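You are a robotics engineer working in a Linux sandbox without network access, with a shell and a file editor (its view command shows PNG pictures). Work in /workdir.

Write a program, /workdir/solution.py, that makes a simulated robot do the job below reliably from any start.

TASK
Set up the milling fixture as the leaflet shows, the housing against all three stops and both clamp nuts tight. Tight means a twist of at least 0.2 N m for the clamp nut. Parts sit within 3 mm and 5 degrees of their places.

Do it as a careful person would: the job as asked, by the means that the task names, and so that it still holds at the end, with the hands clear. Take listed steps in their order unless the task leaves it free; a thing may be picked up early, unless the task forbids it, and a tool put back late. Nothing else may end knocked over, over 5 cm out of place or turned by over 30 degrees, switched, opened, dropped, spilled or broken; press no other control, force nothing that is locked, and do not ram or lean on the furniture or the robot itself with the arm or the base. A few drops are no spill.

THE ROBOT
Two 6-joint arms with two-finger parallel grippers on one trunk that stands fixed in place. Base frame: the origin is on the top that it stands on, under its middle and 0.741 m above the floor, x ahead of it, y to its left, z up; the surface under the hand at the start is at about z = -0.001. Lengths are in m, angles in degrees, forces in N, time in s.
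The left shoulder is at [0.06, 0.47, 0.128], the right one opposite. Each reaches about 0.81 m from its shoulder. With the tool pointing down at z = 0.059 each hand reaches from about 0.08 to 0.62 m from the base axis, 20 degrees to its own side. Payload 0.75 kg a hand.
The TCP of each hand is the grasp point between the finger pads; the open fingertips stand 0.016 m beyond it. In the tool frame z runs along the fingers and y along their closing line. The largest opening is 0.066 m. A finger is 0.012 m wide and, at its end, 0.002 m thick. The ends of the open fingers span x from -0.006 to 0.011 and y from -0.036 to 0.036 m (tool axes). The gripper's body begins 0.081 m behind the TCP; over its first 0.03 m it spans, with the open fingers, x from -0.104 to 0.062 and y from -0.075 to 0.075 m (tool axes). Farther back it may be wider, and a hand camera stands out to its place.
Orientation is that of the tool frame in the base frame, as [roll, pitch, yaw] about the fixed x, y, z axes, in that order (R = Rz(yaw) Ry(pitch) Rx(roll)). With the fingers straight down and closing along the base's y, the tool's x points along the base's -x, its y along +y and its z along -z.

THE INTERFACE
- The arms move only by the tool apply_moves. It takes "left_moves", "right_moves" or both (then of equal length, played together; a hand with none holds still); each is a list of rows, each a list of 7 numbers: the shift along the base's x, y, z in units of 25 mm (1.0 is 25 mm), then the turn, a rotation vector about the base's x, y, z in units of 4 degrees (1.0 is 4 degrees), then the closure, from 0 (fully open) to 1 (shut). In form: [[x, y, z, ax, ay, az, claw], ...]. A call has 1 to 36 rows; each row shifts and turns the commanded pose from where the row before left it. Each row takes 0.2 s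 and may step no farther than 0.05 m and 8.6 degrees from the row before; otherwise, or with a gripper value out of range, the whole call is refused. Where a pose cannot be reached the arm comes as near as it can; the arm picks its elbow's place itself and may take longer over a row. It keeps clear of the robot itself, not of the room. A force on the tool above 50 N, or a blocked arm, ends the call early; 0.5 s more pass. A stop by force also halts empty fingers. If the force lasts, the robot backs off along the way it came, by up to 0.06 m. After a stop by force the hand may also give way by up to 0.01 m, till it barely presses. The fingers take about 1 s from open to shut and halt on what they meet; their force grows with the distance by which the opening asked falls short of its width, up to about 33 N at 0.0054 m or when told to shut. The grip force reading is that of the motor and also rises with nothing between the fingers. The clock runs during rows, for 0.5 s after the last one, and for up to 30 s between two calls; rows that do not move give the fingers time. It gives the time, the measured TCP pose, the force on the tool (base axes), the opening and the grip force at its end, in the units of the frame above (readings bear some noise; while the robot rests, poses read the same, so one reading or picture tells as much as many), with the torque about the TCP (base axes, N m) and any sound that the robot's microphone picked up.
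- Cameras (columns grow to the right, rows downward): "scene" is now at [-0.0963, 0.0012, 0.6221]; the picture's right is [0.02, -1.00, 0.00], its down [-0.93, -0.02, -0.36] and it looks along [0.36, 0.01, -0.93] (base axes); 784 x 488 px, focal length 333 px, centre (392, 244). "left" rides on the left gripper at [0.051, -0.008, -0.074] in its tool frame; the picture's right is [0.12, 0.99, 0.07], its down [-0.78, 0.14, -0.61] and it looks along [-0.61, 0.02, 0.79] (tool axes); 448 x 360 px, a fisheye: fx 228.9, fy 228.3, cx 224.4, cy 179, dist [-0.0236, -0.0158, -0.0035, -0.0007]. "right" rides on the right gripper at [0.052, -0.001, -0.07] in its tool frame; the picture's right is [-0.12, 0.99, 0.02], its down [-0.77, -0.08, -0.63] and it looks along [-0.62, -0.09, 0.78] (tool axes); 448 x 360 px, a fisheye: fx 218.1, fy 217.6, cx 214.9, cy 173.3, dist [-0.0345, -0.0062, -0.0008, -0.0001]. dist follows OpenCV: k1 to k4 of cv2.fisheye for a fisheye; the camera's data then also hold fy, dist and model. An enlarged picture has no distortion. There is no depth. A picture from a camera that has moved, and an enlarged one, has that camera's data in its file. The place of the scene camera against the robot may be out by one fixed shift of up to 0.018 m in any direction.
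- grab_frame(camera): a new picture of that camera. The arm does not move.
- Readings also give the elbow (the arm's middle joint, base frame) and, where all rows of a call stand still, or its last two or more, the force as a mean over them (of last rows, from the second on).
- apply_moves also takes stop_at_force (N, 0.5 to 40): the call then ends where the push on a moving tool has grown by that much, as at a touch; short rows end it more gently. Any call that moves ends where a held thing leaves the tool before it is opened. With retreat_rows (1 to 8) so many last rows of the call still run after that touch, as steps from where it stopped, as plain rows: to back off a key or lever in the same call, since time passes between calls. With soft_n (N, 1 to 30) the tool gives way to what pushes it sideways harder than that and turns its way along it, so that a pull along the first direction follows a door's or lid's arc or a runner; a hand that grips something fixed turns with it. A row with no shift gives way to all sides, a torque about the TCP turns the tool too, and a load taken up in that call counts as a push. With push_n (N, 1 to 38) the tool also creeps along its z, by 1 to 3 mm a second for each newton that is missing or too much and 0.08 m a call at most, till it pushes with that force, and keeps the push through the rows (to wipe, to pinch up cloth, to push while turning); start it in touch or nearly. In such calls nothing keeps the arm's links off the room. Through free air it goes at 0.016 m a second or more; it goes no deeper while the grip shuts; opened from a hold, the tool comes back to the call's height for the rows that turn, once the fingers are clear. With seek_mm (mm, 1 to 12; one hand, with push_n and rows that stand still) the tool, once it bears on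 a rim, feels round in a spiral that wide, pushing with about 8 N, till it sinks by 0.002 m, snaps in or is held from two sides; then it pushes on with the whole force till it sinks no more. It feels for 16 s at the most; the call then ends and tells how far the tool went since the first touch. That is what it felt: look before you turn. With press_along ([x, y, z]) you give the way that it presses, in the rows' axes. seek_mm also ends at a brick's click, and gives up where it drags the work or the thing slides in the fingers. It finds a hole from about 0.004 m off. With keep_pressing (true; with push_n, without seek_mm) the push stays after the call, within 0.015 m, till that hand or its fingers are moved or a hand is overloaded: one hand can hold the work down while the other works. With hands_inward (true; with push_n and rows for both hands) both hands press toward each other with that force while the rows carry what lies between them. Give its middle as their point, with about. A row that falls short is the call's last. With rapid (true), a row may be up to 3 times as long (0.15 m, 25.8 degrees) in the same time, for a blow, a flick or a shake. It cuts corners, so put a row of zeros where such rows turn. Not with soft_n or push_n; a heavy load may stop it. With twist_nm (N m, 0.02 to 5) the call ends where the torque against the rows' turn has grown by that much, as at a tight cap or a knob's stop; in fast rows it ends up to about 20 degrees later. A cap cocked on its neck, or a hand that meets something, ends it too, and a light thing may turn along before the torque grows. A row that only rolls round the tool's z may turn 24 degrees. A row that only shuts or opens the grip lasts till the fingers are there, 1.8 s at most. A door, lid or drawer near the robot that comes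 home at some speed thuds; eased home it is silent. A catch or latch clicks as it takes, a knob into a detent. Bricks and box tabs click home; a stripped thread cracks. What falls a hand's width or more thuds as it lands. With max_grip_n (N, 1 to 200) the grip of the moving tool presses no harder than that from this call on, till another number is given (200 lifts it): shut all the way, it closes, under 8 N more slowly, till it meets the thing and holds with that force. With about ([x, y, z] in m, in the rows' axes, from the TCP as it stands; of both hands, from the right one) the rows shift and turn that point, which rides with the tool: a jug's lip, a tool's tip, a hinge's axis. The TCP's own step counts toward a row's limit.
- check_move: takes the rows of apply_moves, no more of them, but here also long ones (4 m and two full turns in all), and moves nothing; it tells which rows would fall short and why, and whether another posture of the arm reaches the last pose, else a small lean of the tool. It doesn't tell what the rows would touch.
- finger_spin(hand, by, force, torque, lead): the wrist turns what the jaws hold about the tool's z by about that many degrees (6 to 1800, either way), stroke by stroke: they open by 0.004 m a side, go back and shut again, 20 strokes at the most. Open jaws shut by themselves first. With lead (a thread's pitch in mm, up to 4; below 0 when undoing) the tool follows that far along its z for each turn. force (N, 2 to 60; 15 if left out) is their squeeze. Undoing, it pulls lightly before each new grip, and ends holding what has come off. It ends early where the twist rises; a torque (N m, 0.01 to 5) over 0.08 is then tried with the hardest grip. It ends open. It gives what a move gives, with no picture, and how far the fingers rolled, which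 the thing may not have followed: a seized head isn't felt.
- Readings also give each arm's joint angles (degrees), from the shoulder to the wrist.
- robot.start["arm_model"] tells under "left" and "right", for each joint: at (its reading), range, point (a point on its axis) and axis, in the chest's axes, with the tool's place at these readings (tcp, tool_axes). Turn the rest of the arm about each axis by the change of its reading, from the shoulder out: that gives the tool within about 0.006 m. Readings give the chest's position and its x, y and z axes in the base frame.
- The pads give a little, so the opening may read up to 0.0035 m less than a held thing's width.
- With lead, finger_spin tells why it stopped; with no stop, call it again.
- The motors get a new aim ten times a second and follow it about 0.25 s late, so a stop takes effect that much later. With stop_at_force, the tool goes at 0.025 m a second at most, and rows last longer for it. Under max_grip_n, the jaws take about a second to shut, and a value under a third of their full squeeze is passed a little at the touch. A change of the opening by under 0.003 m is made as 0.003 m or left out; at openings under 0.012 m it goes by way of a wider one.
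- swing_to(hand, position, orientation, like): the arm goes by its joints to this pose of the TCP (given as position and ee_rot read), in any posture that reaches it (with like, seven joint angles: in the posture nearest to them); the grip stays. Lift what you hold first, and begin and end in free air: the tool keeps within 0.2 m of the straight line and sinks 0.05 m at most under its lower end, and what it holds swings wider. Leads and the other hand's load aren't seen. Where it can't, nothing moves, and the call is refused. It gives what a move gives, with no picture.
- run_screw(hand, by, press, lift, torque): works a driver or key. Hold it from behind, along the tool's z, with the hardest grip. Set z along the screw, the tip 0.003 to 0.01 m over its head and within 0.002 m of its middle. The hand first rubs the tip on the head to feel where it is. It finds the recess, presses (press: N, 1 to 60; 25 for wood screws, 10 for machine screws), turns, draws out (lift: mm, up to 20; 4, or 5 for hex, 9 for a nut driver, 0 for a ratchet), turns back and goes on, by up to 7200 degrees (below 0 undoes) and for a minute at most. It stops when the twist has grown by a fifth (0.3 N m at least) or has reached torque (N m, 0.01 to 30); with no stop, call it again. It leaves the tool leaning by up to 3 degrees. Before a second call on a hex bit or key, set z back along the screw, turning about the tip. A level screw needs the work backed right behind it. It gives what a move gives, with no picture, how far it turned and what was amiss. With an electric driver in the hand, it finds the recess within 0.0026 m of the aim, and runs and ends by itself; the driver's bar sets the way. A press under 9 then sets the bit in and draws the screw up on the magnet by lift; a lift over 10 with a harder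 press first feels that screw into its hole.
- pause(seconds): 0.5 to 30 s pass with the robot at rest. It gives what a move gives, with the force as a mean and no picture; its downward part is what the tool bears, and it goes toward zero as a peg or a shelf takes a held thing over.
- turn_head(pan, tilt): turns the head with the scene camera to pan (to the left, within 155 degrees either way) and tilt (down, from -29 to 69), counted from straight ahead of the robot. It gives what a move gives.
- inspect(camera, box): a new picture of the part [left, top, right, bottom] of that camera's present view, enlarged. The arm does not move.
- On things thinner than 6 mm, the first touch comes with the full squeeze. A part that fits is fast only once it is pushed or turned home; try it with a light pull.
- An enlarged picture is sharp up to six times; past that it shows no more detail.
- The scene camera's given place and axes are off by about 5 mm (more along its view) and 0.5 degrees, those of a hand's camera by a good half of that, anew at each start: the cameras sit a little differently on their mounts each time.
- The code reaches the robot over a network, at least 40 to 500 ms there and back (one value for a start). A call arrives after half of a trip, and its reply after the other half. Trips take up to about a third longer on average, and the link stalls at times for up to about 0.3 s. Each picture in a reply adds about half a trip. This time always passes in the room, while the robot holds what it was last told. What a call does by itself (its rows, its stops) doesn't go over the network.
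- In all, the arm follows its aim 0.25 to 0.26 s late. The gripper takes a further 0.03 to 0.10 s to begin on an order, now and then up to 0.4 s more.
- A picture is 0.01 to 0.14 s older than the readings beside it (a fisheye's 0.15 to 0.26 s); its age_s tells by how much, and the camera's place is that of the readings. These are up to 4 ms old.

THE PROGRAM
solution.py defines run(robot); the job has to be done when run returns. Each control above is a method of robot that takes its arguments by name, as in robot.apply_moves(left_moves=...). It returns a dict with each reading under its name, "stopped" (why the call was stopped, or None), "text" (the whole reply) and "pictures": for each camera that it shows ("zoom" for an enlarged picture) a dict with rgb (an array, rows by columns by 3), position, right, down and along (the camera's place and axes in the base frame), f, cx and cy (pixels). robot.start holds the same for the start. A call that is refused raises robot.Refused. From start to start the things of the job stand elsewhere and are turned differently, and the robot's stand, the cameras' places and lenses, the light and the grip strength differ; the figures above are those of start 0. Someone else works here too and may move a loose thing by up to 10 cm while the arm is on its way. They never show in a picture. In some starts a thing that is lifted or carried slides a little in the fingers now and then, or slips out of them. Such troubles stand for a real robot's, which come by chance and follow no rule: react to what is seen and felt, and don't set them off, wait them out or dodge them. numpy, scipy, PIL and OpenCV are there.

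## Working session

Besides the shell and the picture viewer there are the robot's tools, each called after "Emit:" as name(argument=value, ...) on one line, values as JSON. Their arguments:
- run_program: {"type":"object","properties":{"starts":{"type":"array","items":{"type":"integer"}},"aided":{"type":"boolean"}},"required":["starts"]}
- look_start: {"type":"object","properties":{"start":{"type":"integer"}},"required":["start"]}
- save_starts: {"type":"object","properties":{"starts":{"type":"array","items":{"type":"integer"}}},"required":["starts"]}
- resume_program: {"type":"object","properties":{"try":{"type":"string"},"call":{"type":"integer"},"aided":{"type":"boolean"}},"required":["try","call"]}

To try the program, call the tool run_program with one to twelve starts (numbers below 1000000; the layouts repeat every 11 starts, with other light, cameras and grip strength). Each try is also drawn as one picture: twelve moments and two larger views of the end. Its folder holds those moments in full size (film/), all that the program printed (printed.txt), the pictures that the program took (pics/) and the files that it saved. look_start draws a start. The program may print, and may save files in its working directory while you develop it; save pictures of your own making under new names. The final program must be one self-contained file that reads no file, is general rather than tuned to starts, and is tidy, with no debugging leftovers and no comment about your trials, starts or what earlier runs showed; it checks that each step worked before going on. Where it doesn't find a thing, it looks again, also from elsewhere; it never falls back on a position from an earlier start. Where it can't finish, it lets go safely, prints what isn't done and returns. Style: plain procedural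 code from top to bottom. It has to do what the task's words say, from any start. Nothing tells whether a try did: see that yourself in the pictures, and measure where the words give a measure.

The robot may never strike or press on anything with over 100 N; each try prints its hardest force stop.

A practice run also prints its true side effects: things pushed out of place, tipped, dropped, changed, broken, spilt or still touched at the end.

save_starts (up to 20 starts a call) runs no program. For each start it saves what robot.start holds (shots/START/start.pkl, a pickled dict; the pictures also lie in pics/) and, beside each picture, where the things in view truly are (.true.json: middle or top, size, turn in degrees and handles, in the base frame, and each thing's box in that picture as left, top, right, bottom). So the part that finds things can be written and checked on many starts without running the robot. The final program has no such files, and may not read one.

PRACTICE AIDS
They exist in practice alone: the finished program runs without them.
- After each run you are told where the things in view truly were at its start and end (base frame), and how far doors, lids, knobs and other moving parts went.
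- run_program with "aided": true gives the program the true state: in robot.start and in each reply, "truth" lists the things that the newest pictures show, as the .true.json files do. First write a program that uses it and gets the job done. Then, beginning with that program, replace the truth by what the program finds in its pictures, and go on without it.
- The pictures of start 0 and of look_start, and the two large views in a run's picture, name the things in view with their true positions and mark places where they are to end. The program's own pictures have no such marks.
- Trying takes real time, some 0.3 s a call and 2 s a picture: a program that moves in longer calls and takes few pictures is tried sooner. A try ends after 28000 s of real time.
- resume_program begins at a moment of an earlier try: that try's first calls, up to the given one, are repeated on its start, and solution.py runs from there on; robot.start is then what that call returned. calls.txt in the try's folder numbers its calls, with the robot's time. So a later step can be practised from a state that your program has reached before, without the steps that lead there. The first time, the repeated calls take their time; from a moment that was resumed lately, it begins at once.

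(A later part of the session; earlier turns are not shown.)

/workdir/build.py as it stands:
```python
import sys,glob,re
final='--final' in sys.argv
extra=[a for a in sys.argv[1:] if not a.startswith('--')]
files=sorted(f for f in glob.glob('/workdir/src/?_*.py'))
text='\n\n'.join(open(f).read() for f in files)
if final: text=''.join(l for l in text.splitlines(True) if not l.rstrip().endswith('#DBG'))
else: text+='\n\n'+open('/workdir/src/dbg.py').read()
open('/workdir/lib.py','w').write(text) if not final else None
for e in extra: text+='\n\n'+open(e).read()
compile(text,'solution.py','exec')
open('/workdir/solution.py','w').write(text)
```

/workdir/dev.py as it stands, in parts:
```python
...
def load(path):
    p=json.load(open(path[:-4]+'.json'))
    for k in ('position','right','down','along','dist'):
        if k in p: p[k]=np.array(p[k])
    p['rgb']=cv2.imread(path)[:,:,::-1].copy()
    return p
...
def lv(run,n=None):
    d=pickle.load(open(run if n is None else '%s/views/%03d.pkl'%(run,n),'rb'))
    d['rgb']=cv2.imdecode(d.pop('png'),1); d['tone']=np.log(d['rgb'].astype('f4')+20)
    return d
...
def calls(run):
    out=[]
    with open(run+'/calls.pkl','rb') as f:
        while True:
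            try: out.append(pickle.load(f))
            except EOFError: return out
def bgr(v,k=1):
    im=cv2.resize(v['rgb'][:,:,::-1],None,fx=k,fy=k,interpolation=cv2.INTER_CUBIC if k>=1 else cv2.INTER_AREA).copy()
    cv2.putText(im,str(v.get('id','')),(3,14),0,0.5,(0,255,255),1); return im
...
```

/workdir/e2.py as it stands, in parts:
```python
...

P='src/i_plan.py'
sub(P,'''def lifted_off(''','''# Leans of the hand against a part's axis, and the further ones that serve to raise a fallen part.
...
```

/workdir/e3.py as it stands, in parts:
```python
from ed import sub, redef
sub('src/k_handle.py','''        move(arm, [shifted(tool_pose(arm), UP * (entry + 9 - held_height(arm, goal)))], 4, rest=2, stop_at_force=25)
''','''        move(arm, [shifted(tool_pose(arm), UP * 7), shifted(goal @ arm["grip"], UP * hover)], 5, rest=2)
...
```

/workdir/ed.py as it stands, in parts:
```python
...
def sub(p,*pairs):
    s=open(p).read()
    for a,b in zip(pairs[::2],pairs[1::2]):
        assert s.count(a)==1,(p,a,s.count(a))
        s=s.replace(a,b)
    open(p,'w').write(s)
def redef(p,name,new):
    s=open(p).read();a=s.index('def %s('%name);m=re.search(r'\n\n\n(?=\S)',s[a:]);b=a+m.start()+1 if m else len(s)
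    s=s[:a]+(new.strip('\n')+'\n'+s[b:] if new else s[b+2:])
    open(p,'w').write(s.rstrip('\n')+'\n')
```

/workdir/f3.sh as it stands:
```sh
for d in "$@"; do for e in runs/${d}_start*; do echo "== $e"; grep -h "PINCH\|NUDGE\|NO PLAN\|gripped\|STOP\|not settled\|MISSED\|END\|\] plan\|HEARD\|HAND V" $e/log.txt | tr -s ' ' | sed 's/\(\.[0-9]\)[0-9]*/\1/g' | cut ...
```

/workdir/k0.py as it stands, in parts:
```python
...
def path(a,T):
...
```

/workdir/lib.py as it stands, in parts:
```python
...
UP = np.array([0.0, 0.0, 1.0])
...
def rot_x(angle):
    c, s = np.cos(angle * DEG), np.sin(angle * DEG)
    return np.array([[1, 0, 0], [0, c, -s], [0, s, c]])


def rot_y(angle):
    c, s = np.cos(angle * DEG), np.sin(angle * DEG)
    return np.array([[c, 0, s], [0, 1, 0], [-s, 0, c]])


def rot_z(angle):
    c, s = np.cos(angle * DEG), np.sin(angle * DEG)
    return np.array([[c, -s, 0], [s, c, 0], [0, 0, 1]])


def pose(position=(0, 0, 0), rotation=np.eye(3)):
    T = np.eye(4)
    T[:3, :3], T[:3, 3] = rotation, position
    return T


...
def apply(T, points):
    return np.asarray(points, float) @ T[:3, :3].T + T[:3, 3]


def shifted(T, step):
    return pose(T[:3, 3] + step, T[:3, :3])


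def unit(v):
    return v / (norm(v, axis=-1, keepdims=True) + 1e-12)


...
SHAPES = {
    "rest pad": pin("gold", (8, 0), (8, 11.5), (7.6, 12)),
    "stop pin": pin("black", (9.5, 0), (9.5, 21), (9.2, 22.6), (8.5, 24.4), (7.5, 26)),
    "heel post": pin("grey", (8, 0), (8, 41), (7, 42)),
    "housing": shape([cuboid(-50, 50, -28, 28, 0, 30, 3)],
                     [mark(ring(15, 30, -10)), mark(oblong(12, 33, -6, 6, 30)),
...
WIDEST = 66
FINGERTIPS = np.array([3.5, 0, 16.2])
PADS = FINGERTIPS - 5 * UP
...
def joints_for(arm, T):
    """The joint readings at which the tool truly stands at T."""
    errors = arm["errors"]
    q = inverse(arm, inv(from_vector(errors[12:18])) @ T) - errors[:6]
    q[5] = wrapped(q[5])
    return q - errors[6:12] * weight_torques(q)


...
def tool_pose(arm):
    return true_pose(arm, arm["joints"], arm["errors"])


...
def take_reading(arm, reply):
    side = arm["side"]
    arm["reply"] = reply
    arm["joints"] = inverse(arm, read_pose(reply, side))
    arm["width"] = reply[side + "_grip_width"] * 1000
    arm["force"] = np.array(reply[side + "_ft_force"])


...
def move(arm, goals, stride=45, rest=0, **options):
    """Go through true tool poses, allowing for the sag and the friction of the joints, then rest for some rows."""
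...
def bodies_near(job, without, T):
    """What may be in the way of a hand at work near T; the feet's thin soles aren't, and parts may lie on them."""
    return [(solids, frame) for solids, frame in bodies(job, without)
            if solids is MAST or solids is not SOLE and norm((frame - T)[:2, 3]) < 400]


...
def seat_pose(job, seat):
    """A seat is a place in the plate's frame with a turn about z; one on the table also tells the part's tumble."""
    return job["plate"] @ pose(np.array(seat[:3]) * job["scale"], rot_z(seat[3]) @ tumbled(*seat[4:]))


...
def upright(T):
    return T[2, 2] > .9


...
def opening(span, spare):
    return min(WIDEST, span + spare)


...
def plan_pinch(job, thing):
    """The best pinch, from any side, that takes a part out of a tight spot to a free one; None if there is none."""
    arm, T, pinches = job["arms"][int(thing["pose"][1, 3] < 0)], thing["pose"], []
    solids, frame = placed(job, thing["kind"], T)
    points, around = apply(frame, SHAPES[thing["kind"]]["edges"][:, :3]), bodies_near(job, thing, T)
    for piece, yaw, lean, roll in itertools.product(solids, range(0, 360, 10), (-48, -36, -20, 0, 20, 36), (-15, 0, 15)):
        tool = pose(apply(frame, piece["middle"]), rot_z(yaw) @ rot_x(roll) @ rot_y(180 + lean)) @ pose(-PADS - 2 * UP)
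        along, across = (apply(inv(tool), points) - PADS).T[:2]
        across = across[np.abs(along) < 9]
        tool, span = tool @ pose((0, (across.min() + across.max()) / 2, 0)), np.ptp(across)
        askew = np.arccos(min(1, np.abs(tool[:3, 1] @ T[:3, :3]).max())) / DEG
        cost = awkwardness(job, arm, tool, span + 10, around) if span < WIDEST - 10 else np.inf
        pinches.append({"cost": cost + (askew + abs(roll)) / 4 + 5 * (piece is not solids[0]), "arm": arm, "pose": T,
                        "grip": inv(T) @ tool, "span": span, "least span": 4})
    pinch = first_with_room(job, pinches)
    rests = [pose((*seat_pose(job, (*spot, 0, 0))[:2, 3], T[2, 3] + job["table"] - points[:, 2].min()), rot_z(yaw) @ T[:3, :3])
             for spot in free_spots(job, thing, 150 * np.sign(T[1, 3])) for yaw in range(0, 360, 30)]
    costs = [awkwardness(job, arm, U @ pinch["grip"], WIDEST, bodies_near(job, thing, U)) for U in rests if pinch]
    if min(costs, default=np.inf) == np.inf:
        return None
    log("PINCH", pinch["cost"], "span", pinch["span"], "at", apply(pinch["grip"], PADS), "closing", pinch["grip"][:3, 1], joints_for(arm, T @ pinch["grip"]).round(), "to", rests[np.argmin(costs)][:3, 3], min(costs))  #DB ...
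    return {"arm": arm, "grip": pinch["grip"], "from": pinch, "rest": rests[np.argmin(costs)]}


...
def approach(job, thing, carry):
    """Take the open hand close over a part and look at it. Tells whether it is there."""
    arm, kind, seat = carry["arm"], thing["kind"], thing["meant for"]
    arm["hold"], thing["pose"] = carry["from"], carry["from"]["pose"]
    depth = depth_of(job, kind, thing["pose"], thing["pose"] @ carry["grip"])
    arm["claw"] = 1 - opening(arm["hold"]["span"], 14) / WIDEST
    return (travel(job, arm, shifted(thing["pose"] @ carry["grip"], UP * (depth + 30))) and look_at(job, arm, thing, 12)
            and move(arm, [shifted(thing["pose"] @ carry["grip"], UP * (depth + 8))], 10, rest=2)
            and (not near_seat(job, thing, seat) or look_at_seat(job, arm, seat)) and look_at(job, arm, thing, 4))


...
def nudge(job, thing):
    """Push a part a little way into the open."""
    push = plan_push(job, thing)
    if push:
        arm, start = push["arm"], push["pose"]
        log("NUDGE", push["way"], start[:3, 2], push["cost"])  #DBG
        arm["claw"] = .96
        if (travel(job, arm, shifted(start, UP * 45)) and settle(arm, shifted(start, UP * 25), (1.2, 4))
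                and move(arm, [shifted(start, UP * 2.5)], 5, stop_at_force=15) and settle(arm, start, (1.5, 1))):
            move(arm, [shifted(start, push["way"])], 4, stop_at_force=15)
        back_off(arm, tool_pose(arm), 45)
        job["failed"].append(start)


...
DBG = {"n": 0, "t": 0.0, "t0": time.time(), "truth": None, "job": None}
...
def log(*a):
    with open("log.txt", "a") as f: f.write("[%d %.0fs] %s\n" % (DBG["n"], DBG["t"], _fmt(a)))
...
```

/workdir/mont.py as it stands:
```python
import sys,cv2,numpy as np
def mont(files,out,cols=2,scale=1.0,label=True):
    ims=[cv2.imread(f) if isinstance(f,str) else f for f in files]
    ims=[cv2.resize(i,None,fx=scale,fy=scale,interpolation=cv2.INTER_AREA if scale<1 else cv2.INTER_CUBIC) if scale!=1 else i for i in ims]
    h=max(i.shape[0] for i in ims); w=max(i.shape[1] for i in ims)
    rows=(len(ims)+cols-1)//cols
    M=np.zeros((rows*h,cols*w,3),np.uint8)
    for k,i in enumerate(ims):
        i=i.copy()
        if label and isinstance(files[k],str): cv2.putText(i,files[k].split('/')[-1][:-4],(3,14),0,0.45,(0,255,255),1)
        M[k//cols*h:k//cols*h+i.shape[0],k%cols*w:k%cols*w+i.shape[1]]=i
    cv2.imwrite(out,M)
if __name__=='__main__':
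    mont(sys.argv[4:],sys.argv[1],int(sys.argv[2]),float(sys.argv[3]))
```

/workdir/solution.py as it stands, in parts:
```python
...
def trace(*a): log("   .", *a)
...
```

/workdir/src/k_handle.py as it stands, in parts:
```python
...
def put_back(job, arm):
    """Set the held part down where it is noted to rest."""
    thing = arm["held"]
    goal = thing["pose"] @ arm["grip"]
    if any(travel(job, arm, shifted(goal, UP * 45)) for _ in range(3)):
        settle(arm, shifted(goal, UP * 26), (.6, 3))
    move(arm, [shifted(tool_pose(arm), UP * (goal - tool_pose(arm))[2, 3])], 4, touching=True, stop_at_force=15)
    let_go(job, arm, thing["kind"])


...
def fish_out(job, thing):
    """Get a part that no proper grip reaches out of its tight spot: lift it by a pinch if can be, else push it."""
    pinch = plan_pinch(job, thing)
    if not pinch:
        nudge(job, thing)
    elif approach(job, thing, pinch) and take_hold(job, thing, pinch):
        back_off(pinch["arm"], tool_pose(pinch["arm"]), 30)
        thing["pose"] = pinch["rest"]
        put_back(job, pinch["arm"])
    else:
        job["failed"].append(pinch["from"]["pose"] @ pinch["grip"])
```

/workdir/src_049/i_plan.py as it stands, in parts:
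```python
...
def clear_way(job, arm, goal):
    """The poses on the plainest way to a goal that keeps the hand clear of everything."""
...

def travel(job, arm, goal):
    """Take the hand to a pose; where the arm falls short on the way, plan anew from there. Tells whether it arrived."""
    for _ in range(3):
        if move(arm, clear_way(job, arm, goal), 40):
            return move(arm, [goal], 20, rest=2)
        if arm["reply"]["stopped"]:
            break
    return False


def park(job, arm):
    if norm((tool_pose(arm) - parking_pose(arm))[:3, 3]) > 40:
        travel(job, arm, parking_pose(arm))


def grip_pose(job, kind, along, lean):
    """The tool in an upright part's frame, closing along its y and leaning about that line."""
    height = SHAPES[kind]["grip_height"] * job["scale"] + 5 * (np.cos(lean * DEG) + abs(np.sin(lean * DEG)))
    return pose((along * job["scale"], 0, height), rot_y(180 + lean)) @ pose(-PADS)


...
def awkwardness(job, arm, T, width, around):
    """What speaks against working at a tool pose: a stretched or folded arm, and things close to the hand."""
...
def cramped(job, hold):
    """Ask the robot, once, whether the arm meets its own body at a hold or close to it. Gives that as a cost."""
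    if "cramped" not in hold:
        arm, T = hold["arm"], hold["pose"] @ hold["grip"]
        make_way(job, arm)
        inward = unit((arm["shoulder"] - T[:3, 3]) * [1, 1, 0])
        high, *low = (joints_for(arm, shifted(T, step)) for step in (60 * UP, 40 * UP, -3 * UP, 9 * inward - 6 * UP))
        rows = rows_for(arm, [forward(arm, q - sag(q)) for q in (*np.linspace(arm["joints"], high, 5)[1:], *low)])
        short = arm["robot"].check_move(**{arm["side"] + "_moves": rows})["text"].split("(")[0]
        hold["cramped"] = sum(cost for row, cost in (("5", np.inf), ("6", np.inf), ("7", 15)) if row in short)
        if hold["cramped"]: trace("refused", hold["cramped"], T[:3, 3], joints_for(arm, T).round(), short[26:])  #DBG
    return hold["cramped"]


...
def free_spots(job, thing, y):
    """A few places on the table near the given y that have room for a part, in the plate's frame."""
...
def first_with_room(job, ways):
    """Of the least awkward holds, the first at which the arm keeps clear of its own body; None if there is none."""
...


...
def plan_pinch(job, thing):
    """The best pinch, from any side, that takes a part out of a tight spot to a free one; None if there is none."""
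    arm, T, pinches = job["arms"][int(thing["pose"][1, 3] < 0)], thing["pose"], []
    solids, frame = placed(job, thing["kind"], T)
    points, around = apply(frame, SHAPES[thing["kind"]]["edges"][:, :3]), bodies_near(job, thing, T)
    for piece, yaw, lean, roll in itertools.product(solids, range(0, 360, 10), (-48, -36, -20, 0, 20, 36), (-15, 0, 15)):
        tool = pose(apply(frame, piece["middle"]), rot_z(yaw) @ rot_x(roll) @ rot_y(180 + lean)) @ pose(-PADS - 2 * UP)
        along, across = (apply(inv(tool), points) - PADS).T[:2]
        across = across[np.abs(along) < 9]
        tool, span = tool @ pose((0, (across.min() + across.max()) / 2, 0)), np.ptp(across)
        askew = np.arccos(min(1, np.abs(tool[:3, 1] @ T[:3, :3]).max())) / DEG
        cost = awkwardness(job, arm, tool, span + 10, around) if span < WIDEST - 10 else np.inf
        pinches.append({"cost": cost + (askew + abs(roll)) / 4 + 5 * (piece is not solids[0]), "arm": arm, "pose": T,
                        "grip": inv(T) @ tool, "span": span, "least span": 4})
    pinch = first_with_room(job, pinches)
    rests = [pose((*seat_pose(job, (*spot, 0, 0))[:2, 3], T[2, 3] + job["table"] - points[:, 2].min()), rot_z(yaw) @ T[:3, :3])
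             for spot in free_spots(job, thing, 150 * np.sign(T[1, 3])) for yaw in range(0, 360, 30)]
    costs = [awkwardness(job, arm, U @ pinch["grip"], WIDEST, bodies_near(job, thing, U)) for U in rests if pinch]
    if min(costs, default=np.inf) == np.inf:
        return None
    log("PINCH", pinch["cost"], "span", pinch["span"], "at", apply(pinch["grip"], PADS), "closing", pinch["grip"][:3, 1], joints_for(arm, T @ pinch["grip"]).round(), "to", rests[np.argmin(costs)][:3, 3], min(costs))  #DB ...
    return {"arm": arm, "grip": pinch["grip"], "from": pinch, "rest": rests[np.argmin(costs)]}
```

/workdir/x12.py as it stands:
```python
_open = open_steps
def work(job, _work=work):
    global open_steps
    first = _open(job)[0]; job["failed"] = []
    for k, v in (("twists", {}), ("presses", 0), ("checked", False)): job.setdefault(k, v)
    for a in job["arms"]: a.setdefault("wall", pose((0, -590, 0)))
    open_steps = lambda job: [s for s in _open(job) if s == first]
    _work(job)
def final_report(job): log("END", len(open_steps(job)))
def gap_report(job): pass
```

```bash
cd /workdir && rm -rf src_055 && cp -r src src_055 && python3 - <<'E'
from ed import sub, redef
p='src/i_plan.py'
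redef(p,'travel','''
def travel(job, arm, goal):
    """Take the hand to a pose; where the arm falls short on the way, plan anew from there. Tells whether it arrived."""
    for _ in range(3):
        if move(arm, clear_way(job, arm, goal), 40):
            return move(arm, [goal], 20, rest=2)
        if arm["reply"]["stopped"]:
            break
        if "robot's body" in arm["reply"]["text"]:
            here = tool_pose(arm)
            away = min((here[:3, 3] - [arm["shoulder"], (0, 0, 0)]) * [1, 1, 0], key=norm)
            move(arm, [shifted(here, 12 * unit(away) + 4 * UP)], 5, stop_at_force=15)
    return False


def hover(arm, T, height):
    """The pose raised by a height and, close to the arm's foot, drawn outward."""
    outward = (T[:3, 3] - arm["shoulder"]) * [1, 1, 0]
    return shifted(T, UP * height + unit(outward) * np.clip(155 - norm(outward), 0, 20))
''')
sub(p,'''        high, *low = (joints_for(arm, shifted(T, step)) for step in (60 * UP, 40 * UP, -3 * UP, 9 * inward - 6 * UP))
''','''        poses = hover(arm, T, 60), hover(arm, T, 40), shifted(T, -3 * UP), shifted(T, 9 * inward - 6 * UP)
        high, *low = (joints_for(arm, U) for U in poses)
''','''takes a part out of a tight spot to a free one; None''','''takes a part out of a tight spot; None''')
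s=open(p).read(); a=s.index('    pinch = first_with_room(job, pinches)')
s=s[:a]+'''    pinch = first_with_room(job, pinches)
    if pinch: log("PINCH", pinch["cost"], "span", pinch["span"], "at", apply(pinch["grip"], PADS), "closing", pinch["grip"][:3, 1], joints_for(arm, T @ pinch["grip"]).round())  #DBG
    return pinch and {"arm": arm, "grip": pinch["grip"], "from": pinch}


def free_rest(job, arm):
    """Where in the open the held part is best laid down, the way up that it was; for want of room, where it came from."""
    thing, T = arm["held"], arm["held"]["pose"]
    height = T[2, 3] + job["table"] - apply(T, SHAPES[thing["kind"]]["corners"] * job["scale"])[:, 2].min()
    rests = [pose((*seat_pose(job, (*spot, 0, 0))[:2, 3], height), rot_z(yaw) @ T[:3, :3])
             for spot in free_spots(job, thing, arm["shoulder"][1] / 3) for yaw in range(0, 360, 30)]
    costs = [awkwardness(job, arm, U @ arm["hold"]["grip"], WIDEST, bodies_near(job, thing, U)) for U in rests]
    return rests[np.argmin(costs)] if min(costs, default=np.inf) < np.inf else T
'''
open(p,'w').write(s)
p='src/k_handle.py'
sub(p,'''    """Set the held part down where it is noted to rest."""
    thing = arm["held"]
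''','''    """Set the held part down: in its hole if it came from one, else in the open."""
    thing = arm["held"]
    if not (SHAPES[thing["kind"]]["pegged"] and upright(thing["pose"])):
        thing.update(pose=free_rest(job, arm), seat=None)
''','''        thing["pose"] = pinch["rest"]
''','')
E
ls runs/055_start73/ck* | sed 's/.*ck//' | sort -n | tr '\n' ' '; echo "055_start73 762" >> resume.txt; python3 build.py x12.py
```

```text
76.pkl 114.pkl 151.pkl 183.pkl 213.pkl 251.pkl 289.pkl 332.pkl 376.pkl 417.pkl 460.pkl 493.pkl 522.pkl 551.pkl 584.pkl 612.pkl 641.pkl 691.pkl 726.pkl 762.pkl 797.pkl 863.pkl 934.pkl 986.pkl 1042.pkl 1113.pkl 1164.pkl 1235.pkl 1288.pkl 1296.pkl 1306.pkl 1316.pkl 1370.pkl 1533.pkl 
```

Emit:
resume_program(try="055_start73", call=762)

```text
start 73: the program ran to its end; ended at 1236 s after 82 calls; force stops 0; side effects: none; picture: runs/056_start73/film.png
truly, at the start (base frame, m): fixture plate middle [0.193, -0.095, 0.035], turned -90.0 degrees; rest pad middle [0.342, 0.198, 0.013], turned -14.0 degrees; rest pad middle [0.178, 0.245, 0.013], turned 45.0 degrees; rest pad middle [0.195, 0.2, 0.013], turned 0.0 degrees; stop pin middle [0.359, 0.153, 0.02], turned -19.0 degrees; stop pin middle [0.323, -0.364, 0.02], turned 107.0 degrees; stop pin middle [0.161, 0.29, 0.02], turned 120.0 degrees; heel post middle [0.325, 0.243, 0.028], turned -64.0 degrees; heel post middle [0.317, -0.411, 0.028], turned 65.0 degrees; setting block middle [0.308, -0.478, 0.021], turned 82.0 degrees; bearing housing middle [0.143, -0.316, 0.009], turned -63.0 degrees; strap clamp middle [-0.005, -0.21, 0.0], turned -63.0 degrees; strap clamp middle [0.185, -0.518, 0.0], turned -85.0 degrees; clamp nut middle [0.052,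 0.187, 0.002], turned -54.0 degrees; clamp nut middle [0.116, 0.099, 0.002], turned -62.0 degrees; heel block middle [0.315, -0.431, 0.004], turned -98.0 degrees
truly, at the end (base frame, m): fixture plate middle [0.193, -0.095, 0.035], turned -90.0 degrees; rest pad middle [0.193, -0.131, 0.015], turned -15.0 degrees; rest pad middle [0.176, -0.058, 0.015], turned -49.0 degrees; rest pad middle [0.21, -0.058, 0.015], turned -45.0 degrees; stop pin middle [0.229, -0.063, 0.022], turned 28.0 degrees; stop pin middle [0.229, -0.128, 0.022], turned 56.0 degrees; stop pin middle [0.173, -0.037, 0.022], turned 88.0 degrees; heel post middle [0.193, 0.018, 0.03], turned -110.0 degrees; heel post middle [0.192, -0.208, 0.03], turned 144.0 degrees; setting block middle [0.146, -0.173, 0.023], turned -91.0 degrees; bearing housing middle [0.193, -0.094, 0.042], turned -90.0 degrees; strap clamp middle [0.193, -0.016, 0.062], turned -90.0 degrees; strap clamp middle [0.192, -0.174, 0.062], turned 90.0 degrees; clamp nut middle [0.052, 0.187, 0.002], turned -54.0 degrees; clamp nut middle [0.116, 0.099, 0.002], turned -62.0 degrees; heel block middle [0.309, -0.432, 0.004], turned -97.0 degrees
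```

```bash
cd /workdir && bash f3.sh 056
```

```text
== runs/056_start73
[763 0s] plan strap [ 186. -519. -5.] up [0. 0. 1.] -> [ 82 0 42 180] ('right', 20) lean 36 span 23 cost 15.9 [-55. 15. 132. 20. 67. 19
[769 1103s] STOP swung too far 9.3 -5.2
[798 1173s] plan strap [ 62. -163. -5.] up [0. 0. 1.] -> [ 82 0 42 180] ('right', 0) lean 0 span 23 cost 4.0 [ 90. 17. 116. 1. 47. -64.
[808 1196s] gripped 0.0 [-0.1 -0.5 -0.5 -0.4 0.2 -0.1] [-0.1 -0.2 -0.5]
[825 1214s] not settled 2 [-0.5 -2.4 -6.0] [-0.7 -0.5 16.6]
[826 1215s] MISSED 1 19.5
[844 1236s] END 0
```

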